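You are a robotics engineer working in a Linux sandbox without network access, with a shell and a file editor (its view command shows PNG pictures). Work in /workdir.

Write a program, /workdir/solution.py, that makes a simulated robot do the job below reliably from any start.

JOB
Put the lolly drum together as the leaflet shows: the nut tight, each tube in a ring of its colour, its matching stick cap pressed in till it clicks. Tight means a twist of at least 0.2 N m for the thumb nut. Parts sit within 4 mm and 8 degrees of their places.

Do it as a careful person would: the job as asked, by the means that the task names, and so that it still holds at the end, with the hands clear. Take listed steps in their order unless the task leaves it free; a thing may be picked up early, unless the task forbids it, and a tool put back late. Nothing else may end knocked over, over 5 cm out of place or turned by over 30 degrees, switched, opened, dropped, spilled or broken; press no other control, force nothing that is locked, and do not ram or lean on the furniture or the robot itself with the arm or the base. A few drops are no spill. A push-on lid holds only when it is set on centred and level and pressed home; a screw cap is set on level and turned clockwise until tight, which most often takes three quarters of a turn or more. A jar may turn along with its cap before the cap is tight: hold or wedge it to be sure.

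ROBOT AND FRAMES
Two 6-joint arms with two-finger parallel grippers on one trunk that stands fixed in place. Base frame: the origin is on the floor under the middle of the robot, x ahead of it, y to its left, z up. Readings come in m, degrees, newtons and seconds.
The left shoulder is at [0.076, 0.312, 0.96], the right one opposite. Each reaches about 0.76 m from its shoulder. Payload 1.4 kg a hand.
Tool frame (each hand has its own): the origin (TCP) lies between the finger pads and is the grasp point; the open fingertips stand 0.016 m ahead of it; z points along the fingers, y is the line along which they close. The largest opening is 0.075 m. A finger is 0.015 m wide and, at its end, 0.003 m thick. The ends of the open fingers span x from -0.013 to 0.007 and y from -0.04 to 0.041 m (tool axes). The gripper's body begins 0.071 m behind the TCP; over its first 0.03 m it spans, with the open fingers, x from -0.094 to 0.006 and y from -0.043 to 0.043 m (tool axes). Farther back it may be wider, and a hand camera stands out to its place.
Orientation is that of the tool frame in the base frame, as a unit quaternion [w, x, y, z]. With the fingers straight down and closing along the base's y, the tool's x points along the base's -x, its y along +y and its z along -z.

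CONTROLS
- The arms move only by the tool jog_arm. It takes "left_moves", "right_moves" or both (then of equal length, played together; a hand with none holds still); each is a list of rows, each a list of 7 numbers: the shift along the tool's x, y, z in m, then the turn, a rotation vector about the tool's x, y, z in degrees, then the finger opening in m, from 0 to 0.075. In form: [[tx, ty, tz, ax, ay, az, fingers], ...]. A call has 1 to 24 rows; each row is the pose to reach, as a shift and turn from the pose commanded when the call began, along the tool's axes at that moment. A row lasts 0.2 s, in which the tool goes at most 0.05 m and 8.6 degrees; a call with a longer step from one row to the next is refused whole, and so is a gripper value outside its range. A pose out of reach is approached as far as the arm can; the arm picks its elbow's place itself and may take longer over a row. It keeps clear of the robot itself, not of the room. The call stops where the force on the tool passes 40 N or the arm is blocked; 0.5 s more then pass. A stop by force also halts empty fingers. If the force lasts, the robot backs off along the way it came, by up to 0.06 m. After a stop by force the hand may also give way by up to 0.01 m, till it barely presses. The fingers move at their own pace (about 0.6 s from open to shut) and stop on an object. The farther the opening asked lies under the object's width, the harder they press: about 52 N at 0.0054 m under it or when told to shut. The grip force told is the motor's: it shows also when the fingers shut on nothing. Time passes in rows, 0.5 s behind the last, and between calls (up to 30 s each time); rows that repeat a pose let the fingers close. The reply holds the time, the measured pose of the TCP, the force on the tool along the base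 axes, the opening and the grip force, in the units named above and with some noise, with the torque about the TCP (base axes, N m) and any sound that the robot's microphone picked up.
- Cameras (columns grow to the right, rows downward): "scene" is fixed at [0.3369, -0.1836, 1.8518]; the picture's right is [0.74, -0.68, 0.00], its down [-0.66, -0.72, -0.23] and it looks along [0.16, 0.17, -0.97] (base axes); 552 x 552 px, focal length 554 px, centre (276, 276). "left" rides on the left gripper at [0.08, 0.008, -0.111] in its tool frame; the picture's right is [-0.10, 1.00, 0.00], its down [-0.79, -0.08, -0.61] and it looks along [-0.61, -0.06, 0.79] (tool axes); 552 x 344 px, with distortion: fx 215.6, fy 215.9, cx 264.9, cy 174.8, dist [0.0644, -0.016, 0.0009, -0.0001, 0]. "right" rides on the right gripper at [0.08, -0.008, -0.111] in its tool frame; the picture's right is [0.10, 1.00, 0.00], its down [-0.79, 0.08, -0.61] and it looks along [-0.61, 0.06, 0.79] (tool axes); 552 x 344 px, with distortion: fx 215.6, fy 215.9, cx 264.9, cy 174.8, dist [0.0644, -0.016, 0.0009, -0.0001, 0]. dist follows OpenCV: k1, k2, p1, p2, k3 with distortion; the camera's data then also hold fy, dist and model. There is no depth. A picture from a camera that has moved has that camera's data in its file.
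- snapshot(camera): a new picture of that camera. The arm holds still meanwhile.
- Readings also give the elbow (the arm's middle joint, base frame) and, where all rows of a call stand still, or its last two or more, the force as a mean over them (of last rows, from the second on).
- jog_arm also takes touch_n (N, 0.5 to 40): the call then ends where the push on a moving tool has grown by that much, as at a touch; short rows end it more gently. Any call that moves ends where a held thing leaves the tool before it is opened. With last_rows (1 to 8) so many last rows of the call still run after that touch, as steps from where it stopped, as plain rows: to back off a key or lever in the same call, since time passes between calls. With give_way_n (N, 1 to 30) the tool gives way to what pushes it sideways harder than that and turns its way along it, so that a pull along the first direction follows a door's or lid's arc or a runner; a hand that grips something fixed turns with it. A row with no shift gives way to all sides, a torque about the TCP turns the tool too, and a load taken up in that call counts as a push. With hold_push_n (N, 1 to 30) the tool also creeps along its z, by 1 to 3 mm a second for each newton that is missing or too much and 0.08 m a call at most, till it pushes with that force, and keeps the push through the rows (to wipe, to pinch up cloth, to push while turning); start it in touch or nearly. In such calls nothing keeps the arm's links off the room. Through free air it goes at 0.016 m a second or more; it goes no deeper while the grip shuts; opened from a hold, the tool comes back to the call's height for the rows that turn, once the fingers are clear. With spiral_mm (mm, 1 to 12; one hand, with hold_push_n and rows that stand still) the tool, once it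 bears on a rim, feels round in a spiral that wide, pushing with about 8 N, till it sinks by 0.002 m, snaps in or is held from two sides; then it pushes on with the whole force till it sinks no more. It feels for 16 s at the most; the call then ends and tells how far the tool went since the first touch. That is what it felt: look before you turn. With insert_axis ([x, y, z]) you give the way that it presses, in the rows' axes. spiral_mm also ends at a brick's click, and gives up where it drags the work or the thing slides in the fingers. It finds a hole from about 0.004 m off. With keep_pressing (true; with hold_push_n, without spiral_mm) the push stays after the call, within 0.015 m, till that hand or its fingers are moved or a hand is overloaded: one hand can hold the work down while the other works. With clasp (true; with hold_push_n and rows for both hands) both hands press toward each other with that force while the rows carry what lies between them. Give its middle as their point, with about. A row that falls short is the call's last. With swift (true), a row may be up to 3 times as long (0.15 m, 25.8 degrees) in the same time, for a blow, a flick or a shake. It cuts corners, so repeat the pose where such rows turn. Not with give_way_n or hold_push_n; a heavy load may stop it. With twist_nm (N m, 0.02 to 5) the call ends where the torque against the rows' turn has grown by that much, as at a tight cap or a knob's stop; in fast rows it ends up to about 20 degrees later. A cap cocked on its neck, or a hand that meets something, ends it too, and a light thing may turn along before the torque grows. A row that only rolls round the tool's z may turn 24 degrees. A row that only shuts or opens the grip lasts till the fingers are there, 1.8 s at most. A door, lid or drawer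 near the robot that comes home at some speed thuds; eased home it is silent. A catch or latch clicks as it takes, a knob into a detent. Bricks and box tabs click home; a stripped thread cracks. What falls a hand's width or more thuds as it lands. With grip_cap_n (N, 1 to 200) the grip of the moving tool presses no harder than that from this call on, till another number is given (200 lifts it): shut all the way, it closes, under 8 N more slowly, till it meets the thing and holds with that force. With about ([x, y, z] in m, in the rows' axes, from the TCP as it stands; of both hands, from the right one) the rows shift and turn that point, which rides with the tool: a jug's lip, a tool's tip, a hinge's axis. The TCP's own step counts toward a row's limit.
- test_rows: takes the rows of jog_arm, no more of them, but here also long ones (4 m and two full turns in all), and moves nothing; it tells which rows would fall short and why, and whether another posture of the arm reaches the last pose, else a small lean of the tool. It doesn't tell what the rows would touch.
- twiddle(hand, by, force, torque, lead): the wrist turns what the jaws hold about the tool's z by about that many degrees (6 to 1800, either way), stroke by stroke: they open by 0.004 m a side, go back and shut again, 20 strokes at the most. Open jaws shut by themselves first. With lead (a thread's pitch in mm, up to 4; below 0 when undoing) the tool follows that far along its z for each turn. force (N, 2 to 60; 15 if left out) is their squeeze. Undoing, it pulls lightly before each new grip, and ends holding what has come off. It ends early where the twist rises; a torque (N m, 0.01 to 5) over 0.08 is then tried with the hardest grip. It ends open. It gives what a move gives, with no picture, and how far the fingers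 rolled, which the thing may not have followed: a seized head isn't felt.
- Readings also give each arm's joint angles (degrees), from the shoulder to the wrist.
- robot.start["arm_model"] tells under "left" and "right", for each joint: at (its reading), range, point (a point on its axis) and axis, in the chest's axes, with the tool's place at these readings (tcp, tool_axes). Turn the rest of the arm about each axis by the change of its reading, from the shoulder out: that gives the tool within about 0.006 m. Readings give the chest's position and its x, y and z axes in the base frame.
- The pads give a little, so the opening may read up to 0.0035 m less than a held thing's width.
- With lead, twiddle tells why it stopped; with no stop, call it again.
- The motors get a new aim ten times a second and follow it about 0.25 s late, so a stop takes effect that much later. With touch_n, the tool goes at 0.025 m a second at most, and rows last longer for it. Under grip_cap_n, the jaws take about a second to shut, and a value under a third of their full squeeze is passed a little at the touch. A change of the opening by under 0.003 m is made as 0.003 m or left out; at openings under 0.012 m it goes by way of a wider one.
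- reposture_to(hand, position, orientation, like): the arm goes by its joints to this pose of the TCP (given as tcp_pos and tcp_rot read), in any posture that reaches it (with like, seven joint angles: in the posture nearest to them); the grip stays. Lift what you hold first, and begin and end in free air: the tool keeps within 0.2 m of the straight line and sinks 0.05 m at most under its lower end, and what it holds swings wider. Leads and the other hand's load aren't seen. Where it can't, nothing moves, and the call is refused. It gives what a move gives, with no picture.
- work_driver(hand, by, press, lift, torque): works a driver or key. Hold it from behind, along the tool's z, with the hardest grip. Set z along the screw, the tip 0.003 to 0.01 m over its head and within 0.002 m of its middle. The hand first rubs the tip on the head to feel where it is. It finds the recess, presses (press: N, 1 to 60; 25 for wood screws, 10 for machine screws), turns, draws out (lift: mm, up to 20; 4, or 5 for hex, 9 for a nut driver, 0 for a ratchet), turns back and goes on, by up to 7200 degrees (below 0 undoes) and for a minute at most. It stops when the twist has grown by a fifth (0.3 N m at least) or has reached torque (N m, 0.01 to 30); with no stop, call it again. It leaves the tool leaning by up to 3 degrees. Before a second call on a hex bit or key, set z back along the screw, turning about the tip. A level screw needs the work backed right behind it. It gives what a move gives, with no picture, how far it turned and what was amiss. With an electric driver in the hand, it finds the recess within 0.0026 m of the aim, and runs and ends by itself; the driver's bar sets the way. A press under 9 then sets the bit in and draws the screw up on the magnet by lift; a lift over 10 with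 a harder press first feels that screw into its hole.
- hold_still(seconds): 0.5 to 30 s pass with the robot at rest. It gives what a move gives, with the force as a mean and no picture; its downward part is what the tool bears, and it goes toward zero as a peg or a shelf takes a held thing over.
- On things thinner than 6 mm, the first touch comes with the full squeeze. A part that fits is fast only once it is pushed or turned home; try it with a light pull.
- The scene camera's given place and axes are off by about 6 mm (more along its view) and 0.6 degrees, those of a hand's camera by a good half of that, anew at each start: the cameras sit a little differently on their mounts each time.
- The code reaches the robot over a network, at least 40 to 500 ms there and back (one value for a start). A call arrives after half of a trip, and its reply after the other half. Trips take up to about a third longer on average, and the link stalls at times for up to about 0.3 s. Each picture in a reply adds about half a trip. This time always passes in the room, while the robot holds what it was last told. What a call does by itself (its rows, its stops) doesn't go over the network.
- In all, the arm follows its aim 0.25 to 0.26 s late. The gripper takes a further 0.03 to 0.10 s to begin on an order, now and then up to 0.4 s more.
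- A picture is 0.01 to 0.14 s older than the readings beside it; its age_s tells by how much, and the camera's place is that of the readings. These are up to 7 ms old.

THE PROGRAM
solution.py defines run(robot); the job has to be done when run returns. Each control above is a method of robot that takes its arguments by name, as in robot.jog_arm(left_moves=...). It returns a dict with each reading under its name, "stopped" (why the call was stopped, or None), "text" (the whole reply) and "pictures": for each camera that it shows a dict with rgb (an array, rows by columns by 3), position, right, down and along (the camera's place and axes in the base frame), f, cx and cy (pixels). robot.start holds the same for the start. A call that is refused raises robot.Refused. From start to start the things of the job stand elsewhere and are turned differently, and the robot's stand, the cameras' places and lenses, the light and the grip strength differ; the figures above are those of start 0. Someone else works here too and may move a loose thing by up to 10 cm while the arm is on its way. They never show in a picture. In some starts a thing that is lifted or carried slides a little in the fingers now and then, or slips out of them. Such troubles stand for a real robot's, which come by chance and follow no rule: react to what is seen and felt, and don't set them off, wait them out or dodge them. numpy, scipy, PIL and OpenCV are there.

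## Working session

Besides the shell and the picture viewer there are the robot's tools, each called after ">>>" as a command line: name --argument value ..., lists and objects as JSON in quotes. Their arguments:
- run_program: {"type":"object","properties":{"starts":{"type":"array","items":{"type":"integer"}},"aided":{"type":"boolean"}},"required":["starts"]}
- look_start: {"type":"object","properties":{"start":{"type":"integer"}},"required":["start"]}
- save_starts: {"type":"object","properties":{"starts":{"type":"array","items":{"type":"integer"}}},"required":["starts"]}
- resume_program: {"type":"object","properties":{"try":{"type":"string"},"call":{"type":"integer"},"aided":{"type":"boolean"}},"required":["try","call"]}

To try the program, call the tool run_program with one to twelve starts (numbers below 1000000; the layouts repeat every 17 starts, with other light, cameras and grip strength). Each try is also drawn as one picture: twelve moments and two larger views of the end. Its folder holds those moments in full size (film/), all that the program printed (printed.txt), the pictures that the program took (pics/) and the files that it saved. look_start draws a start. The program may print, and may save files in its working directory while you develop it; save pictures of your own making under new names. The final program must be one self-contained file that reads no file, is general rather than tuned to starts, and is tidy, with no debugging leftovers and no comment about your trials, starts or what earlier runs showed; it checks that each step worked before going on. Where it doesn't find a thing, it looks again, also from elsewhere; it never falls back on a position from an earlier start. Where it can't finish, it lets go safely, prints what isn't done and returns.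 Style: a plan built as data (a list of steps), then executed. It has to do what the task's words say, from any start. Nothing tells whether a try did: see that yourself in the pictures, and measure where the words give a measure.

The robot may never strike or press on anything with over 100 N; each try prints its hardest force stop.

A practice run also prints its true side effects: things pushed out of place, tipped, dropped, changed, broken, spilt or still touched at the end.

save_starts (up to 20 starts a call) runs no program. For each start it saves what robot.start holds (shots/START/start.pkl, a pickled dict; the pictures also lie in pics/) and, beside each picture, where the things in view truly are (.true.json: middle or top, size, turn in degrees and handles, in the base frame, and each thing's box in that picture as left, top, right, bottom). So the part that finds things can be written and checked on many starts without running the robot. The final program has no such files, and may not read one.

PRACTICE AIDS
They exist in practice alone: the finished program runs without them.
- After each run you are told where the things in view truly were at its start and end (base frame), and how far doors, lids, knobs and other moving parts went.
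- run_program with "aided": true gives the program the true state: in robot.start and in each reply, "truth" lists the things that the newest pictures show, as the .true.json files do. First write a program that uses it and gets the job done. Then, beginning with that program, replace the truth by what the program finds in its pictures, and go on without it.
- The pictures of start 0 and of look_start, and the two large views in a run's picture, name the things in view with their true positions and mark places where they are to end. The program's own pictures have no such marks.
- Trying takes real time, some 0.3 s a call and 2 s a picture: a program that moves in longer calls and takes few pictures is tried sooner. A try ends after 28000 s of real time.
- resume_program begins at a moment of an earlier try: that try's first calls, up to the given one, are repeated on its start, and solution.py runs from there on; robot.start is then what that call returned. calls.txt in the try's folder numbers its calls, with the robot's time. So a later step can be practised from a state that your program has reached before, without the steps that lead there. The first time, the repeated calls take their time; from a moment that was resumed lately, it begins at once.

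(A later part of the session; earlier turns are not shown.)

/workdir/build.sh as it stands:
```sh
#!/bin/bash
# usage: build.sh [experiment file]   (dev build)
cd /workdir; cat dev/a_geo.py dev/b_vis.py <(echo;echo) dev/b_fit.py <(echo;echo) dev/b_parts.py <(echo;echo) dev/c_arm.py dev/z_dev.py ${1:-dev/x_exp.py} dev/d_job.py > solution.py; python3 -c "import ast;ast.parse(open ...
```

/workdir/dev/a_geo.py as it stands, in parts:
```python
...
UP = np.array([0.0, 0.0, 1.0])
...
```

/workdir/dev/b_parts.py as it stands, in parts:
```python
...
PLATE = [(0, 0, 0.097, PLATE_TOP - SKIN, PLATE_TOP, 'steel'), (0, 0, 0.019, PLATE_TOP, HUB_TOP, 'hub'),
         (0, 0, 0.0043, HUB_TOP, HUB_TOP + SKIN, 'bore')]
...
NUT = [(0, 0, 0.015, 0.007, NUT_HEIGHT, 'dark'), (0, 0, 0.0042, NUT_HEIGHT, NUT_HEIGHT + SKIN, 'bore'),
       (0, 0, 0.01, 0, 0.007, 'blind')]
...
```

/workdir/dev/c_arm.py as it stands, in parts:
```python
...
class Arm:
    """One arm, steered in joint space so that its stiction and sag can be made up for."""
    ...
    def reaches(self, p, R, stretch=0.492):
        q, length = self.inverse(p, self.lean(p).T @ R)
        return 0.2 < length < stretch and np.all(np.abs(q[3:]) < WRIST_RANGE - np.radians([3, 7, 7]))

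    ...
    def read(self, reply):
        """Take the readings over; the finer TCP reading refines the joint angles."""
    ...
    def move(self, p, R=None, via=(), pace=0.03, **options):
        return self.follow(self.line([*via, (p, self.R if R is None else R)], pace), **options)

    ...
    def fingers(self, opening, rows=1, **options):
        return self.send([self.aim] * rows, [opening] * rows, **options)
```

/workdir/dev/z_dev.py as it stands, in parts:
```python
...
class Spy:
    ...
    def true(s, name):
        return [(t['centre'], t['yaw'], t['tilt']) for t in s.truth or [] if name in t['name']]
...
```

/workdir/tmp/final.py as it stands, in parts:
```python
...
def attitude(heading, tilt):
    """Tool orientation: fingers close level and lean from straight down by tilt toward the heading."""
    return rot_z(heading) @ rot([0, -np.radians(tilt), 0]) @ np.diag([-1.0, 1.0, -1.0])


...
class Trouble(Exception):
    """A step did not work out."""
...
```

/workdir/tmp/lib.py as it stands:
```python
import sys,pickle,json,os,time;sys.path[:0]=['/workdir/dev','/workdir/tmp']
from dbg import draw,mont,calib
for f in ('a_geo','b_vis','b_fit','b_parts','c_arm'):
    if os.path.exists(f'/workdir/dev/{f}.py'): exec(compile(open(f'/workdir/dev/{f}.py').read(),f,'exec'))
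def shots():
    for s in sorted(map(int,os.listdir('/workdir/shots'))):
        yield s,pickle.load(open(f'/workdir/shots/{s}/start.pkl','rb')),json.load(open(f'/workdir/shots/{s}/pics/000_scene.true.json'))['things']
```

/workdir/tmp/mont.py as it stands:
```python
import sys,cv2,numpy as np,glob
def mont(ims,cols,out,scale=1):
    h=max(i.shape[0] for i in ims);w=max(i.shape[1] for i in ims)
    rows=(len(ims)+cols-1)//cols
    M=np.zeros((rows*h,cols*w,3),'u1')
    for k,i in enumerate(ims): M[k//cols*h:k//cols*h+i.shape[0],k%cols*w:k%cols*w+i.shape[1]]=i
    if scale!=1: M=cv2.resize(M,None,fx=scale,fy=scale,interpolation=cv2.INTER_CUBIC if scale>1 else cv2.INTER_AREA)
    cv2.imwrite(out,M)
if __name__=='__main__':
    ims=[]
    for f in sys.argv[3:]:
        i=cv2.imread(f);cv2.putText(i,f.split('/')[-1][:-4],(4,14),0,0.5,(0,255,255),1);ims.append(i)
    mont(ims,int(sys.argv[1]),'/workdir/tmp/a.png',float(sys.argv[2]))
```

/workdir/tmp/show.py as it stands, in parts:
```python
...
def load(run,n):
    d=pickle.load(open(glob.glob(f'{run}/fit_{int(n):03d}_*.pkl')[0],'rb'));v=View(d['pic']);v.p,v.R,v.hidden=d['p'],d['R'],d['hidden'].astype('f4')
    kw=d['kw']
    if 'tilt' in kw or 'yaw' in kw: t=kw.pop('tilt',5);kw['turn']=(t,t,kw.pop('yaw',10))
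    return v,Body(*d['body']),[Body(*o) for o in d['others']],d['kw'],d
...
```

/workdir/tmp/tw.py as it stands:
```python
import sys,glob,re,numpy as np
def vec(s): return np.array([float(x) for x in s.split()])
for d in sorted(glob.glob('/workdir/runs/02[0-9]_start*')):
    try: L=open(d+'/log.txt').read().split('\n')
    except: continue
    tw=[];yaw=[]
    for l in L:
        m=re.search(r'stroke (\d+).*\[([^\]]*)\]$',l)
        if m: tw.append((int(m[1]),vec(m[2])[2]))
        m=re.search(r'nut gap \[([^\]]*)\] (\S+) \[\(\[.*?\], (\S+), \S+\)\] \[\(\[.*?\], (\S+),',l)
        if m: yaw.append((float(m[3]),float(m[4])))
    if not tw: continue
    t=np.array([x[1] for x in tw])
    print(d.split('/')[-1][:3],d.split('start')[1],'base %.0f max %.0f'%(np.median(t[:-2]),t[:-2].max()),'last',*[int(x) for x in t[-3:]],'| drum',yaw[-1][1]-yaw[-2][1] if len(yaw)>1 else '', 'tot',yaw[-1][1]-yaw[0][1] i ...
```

```bash
cd /workdir && python3 tmp/tw.py | paste - -; grep -h "stroke\|nut gap" runs/025_start41/log.txt | tail -3 | cut -c1-200;  grep -h "stroke\|nut gap" runs/025_start47/log.txt | tail -7 | cut -c1-200
```

```text
020 16 base 7 max 15 last 7 31 76 | drum -3.0 tot -3.0	020 21 base 6 max 13 last 8 9 46 | drum 0.0 tot 0.0
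020 22 base 10 max 15 last 6 9 58 | drum 0.0 tot 0.0	020 24 base 6 max 13 last 7 8 49 | drum 0.0 tot 0.0
020 25 base 6 max 11 last 10 26 82 | drum 0.0 tot 0.0	020 26 base 8 max 13 last 5 8 44 | drum 0.0 tot 0.0
020 27 base 4 max 12 last 10 11 63 | drum 0.0 tot 0.0	020 28 base 8 max 12 last 8 33 79 | drum -2.0 tot -2.0
020 29 base 7 max 17 last 9 20 60 | drum 0.0 tot 0.0	020 30 base 7 max 13 last 9 17 70 | drum 0.0 tot 0.0
020 31 base 7 max 14 last 9 21 83 | drum 0.0 tot 0.0	020 32 base 7 max 13 last 10 41 79 | drum 0.0 tot 0.0
022 25 base 6 max 13 last 9 28 51 | drum 0.0 tot 0.0	022 31 base 7 max 11 last 11 22 81 | drum 0.0 tot 0.0
022 33 base 8 max 15 last 13 25 58 | drum -2.0 tot -2.0	022 34 base 8 max 13 last 10 8 49 | drum 0.0 tot 0.0
022 35 base 7 max 13 last 7 11 52 | drum 0.0 tot 0.0	022 36 base 6 max 12 last 6 9 61 | drum 0.0 tot 0.0
022 37 base 8 max 14 last 9 9 56 | drum 0.0 tot 0.0	022 38 base 7 max 11 last 8 40 64 | drum -3.0 tot -3.0
022 39 base 6 max 14 last 5 17 47 | drum 0.0 tot 0.0	022 40 base 10 max 13 last 9 13 67 | drum 0.0 tot 0.0
022 42 base 9 max 13 last 9 35 62 | drum -12.0 tot -12.0	025 41 base 7 max 12 last 10 6 44 | drum 0.0 tot 0.0
025 43 base 8 max 14 last 12 9 49 | drum 0.0 tot 0.0	025 44 base 8 max 13 last 12 10 49 | drum 0.0 tot 0.0
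025 45 base 6 max 17 last 11 18 63 | drum 0.0 tot 0.0	025 46 base 8 max 13 last 10 13 55 | drum 0.0 tot 0.0
025 47 base 7 max 13 last 7 31 51 | drum -6.0 tot -6.0	025 48 base 8 max 12 last 7 8 54 | drum 0.0 tot 0.0
025 49 base 7 max 11 last 8 36 63 | drum -6.0 tot -6.0	025 50 base 6 max 13 last 10 20 63 | drum 0.0 tot 0.0
025 51 base 7 max 14 last 5 21 80 | drum 0.0 tot 0.0	025 52 base 5 max 12 last 12 18 74 | drum -1.0 tot -1.0
025 53 base 5 max 13 last 5 12 69 | drum 0.0 tot 0.0	
[213 369s] stroke 15 0.0274 [-0.7  1.9  1.6] [-0.   0.4  0.9] [-3.4  3.5  1.9] [-32.   5.   6.]
[214 371s] stroke 15 0.0274 [0.1 3.2 1. ] [0.2 0.6 3. ] [-6.8  3.8 -0.9] [-14.  13.  44.]
[218 377s] nut gap [-0.   0.1 -0.2] -80.1 [([0.476, 0.0, 0.848], -56.0, 0)] [([0.476, 0.0, 0.787], -82.0, 0)]
[220 395s] nut gap [ 0.   0.  -0.3] -92.3 [([0.474, -0.006, 0.848], 5.0, 0)] [([0.474, -0.006, 0.787], -95.0, 0)]
[223 400s] stroke 15 0.0276 [2.6 0.1 1.1] [ 0.  -0.8  0.5] [ 7.6 -7.7  0.4] [22. 36. 11.]
[224 402s] stroke 15 0.0276 [ 2.3 -0.3  1.7] [-0.1 -0.6  0.3] [ 7.1 -5.1  1.1] [15. 24.  9.]
[225 404s] stroke 15 0.0276 [ 2.3 -0.3  0.9] [ 0.  -0.6  0.7] [-7.2  4.7  0.6] [-14.  -8.   7.]
[226 406s] stroke 15 0.0276 [2.6 0.3 1.3] [ 0.4 -0.3  1.9] [-3.3  1.2  0.4] [ 9.  7. 31.]
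[227 408s] stroke 15 0.0276 [3.5 3.2 1. ] [ 1.1 -0.2  2.4] [-3.1  0.9  1.1] [ 18. -10.  51.]
[231 416s] nut gap [ 0.  -0.  -0.6] -98.8 [([0.475, -0.002, 0.848], -125.0, 0)] [([0.475, -0.002, 0.787], -101.0, 0)]
```

```bash
cd /workdir && cat > tmp/r3.py <<'EOF'
exec(open('/workdir/tmp/lib.py').read())
def note(*a): pass
def mm(v): return (np.asarray(v)*1e3).round(1)
exec(open('/workdir/dev/d_job.py').read())
class Rb: pass
r=Rb(); r.start=pickle.load(open('/workdir/shots/0/start.pkl','rb'))
a=Arm(r,'left'); print(a.base)
for tilt in (40,46,50,54,58,62):
    out=[]
    for z,nm in ((.744,'hub'),(.744+.03,'lift'),(.73,'top'),(.875,'over drum'),(.96,'clear')):
        xs=[x for x in np.arange(.5,.9,.002) if a.reaches(np.array([x,.312,z]),attitude(0,tilt),stretch=.5)]
        out.append((nm,round(max(xs),3)))
    R=attitude(0,tilt); print(tilt,out,'cam',mm(R@np.array([.08,0,-.111])))
T=[ [t for t in th if 'plate' in t['name']][0]['centre'] for s,st,th in shots() if s<17]
print(np.round(T,3)[:,:2].T)
print([ (t['name'],t['centre']) for s,st,th in shots() if s==0 for t in th if 'tube' not in t['name'] and 'cap' not in t['name']])
EOF
python3 tmp/r3.py; python3 tmp/mont.py 3 1 runs/025_start46/pics/000_scene.png $(ls runs/025_start46/pics/*scene.png | sed -n 4p)
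```

```text
[0.0601 0.3001 0.96  ]
40 [('hub', np.float64(0.7)), ('lift', np.float64(0.698)), ('top', np.float64(0.7)), ('over drum', np.float64(0.684)), ('clear', np.float64(0.652))] cam [-132.6    0.    33.6]
46 [('hub', np.float64(0.72)), ('lift', np.float64(0.722)), ('top', np.float64(0.72)), ('over drum', np.float64(0.708)), ('clear', np.float64(0.68))] cam [-135.4    0.    19.6]
50 [('hub', np.float64(0.734)), ('lift', np.float64(0.734)), ('top', np.float64(0.732)), ('over drum', np.float64(0.724)), ('clear', np.float64(0.698))] cam [-136.5    0.    10.1]
54 [('hub', np.float64(0.746)), ('lift', np.float64(0.748)), ('top', np.float64(0.744)), ('over drum', np.float64(0.738)), ('clear', np.float64(0.716))] cam [-136.8    0.     0.5]
58 [('hub', np.float64(0.756)), ('lift', np.float64(0.758)), ('top', np.float64(0.756)), ('over drum', np.float64(0.752)), ('clear', np.float64(0.732))] cam [-136.5    0.    -9. ]
62 [('hub', np.float64(0.766)), ('lift', np.float64(0.77)), ('top', np.float64(0.764)), ('over drum', np.float64(0.766)), ('clear', np.float64(0.746))] cam [-135.6    0.   -18.5]
[[0.658 0.675 0.661 0.654 0.666 0.658 0.668 0.664 0.661 0.653 0.654 0.671 0.66  0.669 0.656 0.673 0.634]
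 [0.321 0.307 0.316 0.309 0.283 0.266 0.284 0.293 0.301 0.272 0.295 0.319 0.314 0.297 0.281 0.268 0.328]]
[('lolly drum', [0.617, 0.057, 0.787]), ('drum plate', [0.658, 0.321, 0.734]), ('thumb nut', [0.446, 0.043, 0.728]), ('stick holder', [0.471, 0.274, 0.747])]
```

View /workdir/tmp/a.png

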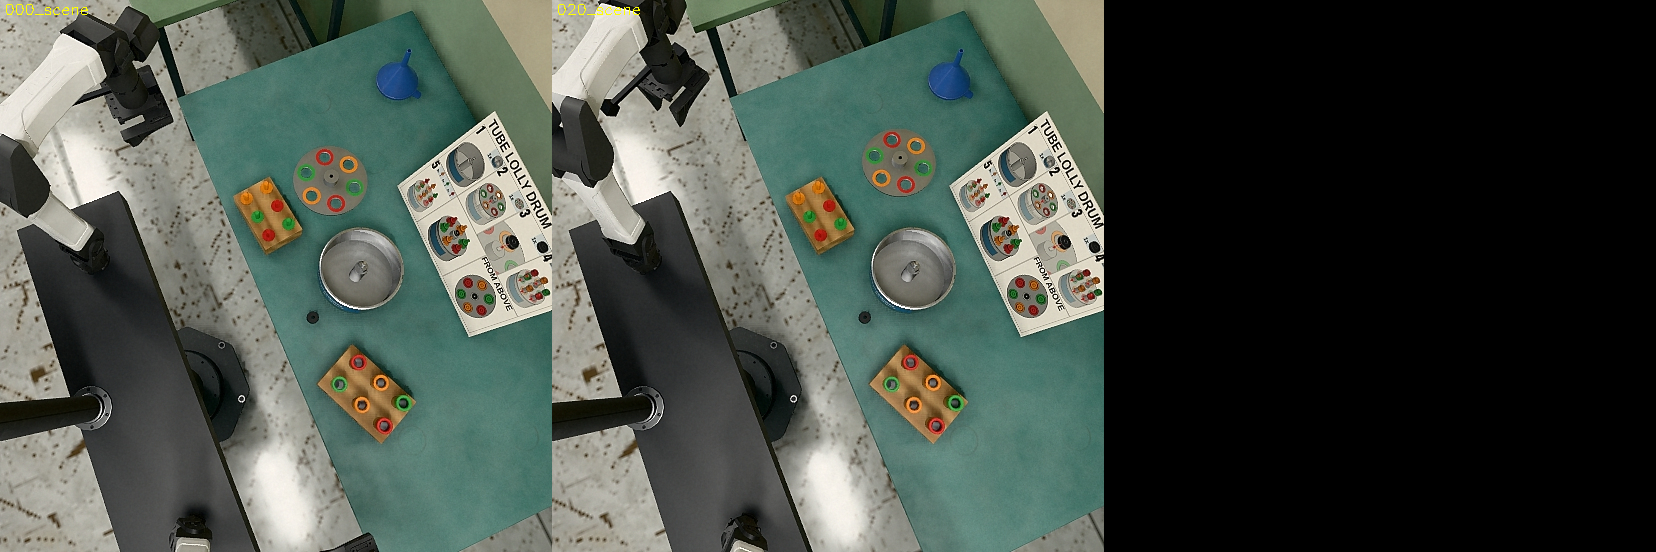

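```bash
cd /workdir && cat > dev/x_tricks.py <<'EOF'
NOSCENE = False
_LAY = np.array([[0.658,0.675,0.661,0.654,0.666,0.658,0.668,0.664,0.661,0.653,0.654,0.671,0.66,0.669,0.656,0.673,0.634],
 [0.321,0.307,0.316,0.309,0.283,0.266,0.284,0.293,0.301,0.272,0.295,0.319,0.314,0.297,0.281,0.268,0.328]]).T
_T = dict(lay=None, n={})
def _count(key):
    _T['n'][key] = _T['n'].get(key, 0) + 1
    return _T['n'][key]
def _drop(arm):
    note('TRICK drop', arm.side)
    load, arm.load = arm.load, None
    arm.fingers(arm.opening + 0.008)
    arm.move(arm.p + 0.04 * UP)
    arm.load = load
    arm.fingers(0.0)
def trick(job, arm, name):
    n = _count(name)
    if _T['lay'] == 11 and name == 'caps' and n in (2, 7): _drop(arm)
    if _T['lay'] == 12 and name == 'tubes' and n in (2, 4, 6, 9): _drop(arm)
def dev_start(job):
    global NOSCENE
    lay = _T['lay'] = int(np.argmin(np.linalg.norm(_LAY - job.robot.true('plate')[0][0][:2], axis=1)))
    print('layout', lay)
    NOSCENE = lay in (3, 4)
    if lay in (5, 6):
        bear = job.left.bear
        def weak(force, **kw):
            if len(job.filled['caps']) == (2 if lay == 5 else 5) and not job.aside:
                note('TRICK weak'); raise Trouble('the cap has not clicked')
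            return bear(force, **kw)
        job.left.bear = weak
    if lay in (7, 8):
        insert = job.insert
        def never(arm, *a):
            if len(job.filled['tubes' if lay == 7 else 'caps']) == 1: raise Trouble('TRICK never')
            return insert(arm, *a)
        job.insert = never
    if lay in (9, 10):
        lift = job.lift
        def lift2(arm, h):
            lift(arm, h)
            if arm.load.pieces is (NUT if lay == 9 else PLATE) and _count('l') <= 2:
                if _T['n']['l'] == 2: arm.move(arm.p + 0.03 * UP)
                _drop(arm)
        job.lift = lift2
    if lay in (13, 14):
        line_up = job.line_up
        def line_up2(arm, spot, lead, leeway):
            out = line_up(arm, spot, lead, leeway)
            if lay == 13 and arm is job.right and _count('u') in (2, 6): _drop(arm)
            if lay == 14 and leeway == 0.003 and _count('u') in (2, 6): _drop(arm)
            return out
        job.line_up = line_up2
    return job, 0
EOF
./build.sh dev/x_tricks.py
```

```text
unused in save_state {'keep'}
unused in trick {'job'}
unused in dev_start {'NOSCENE'}
unused in choose {'heading'}
unused in survey {'body'}
unused in take_nut {'h'}
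never used load_state
```

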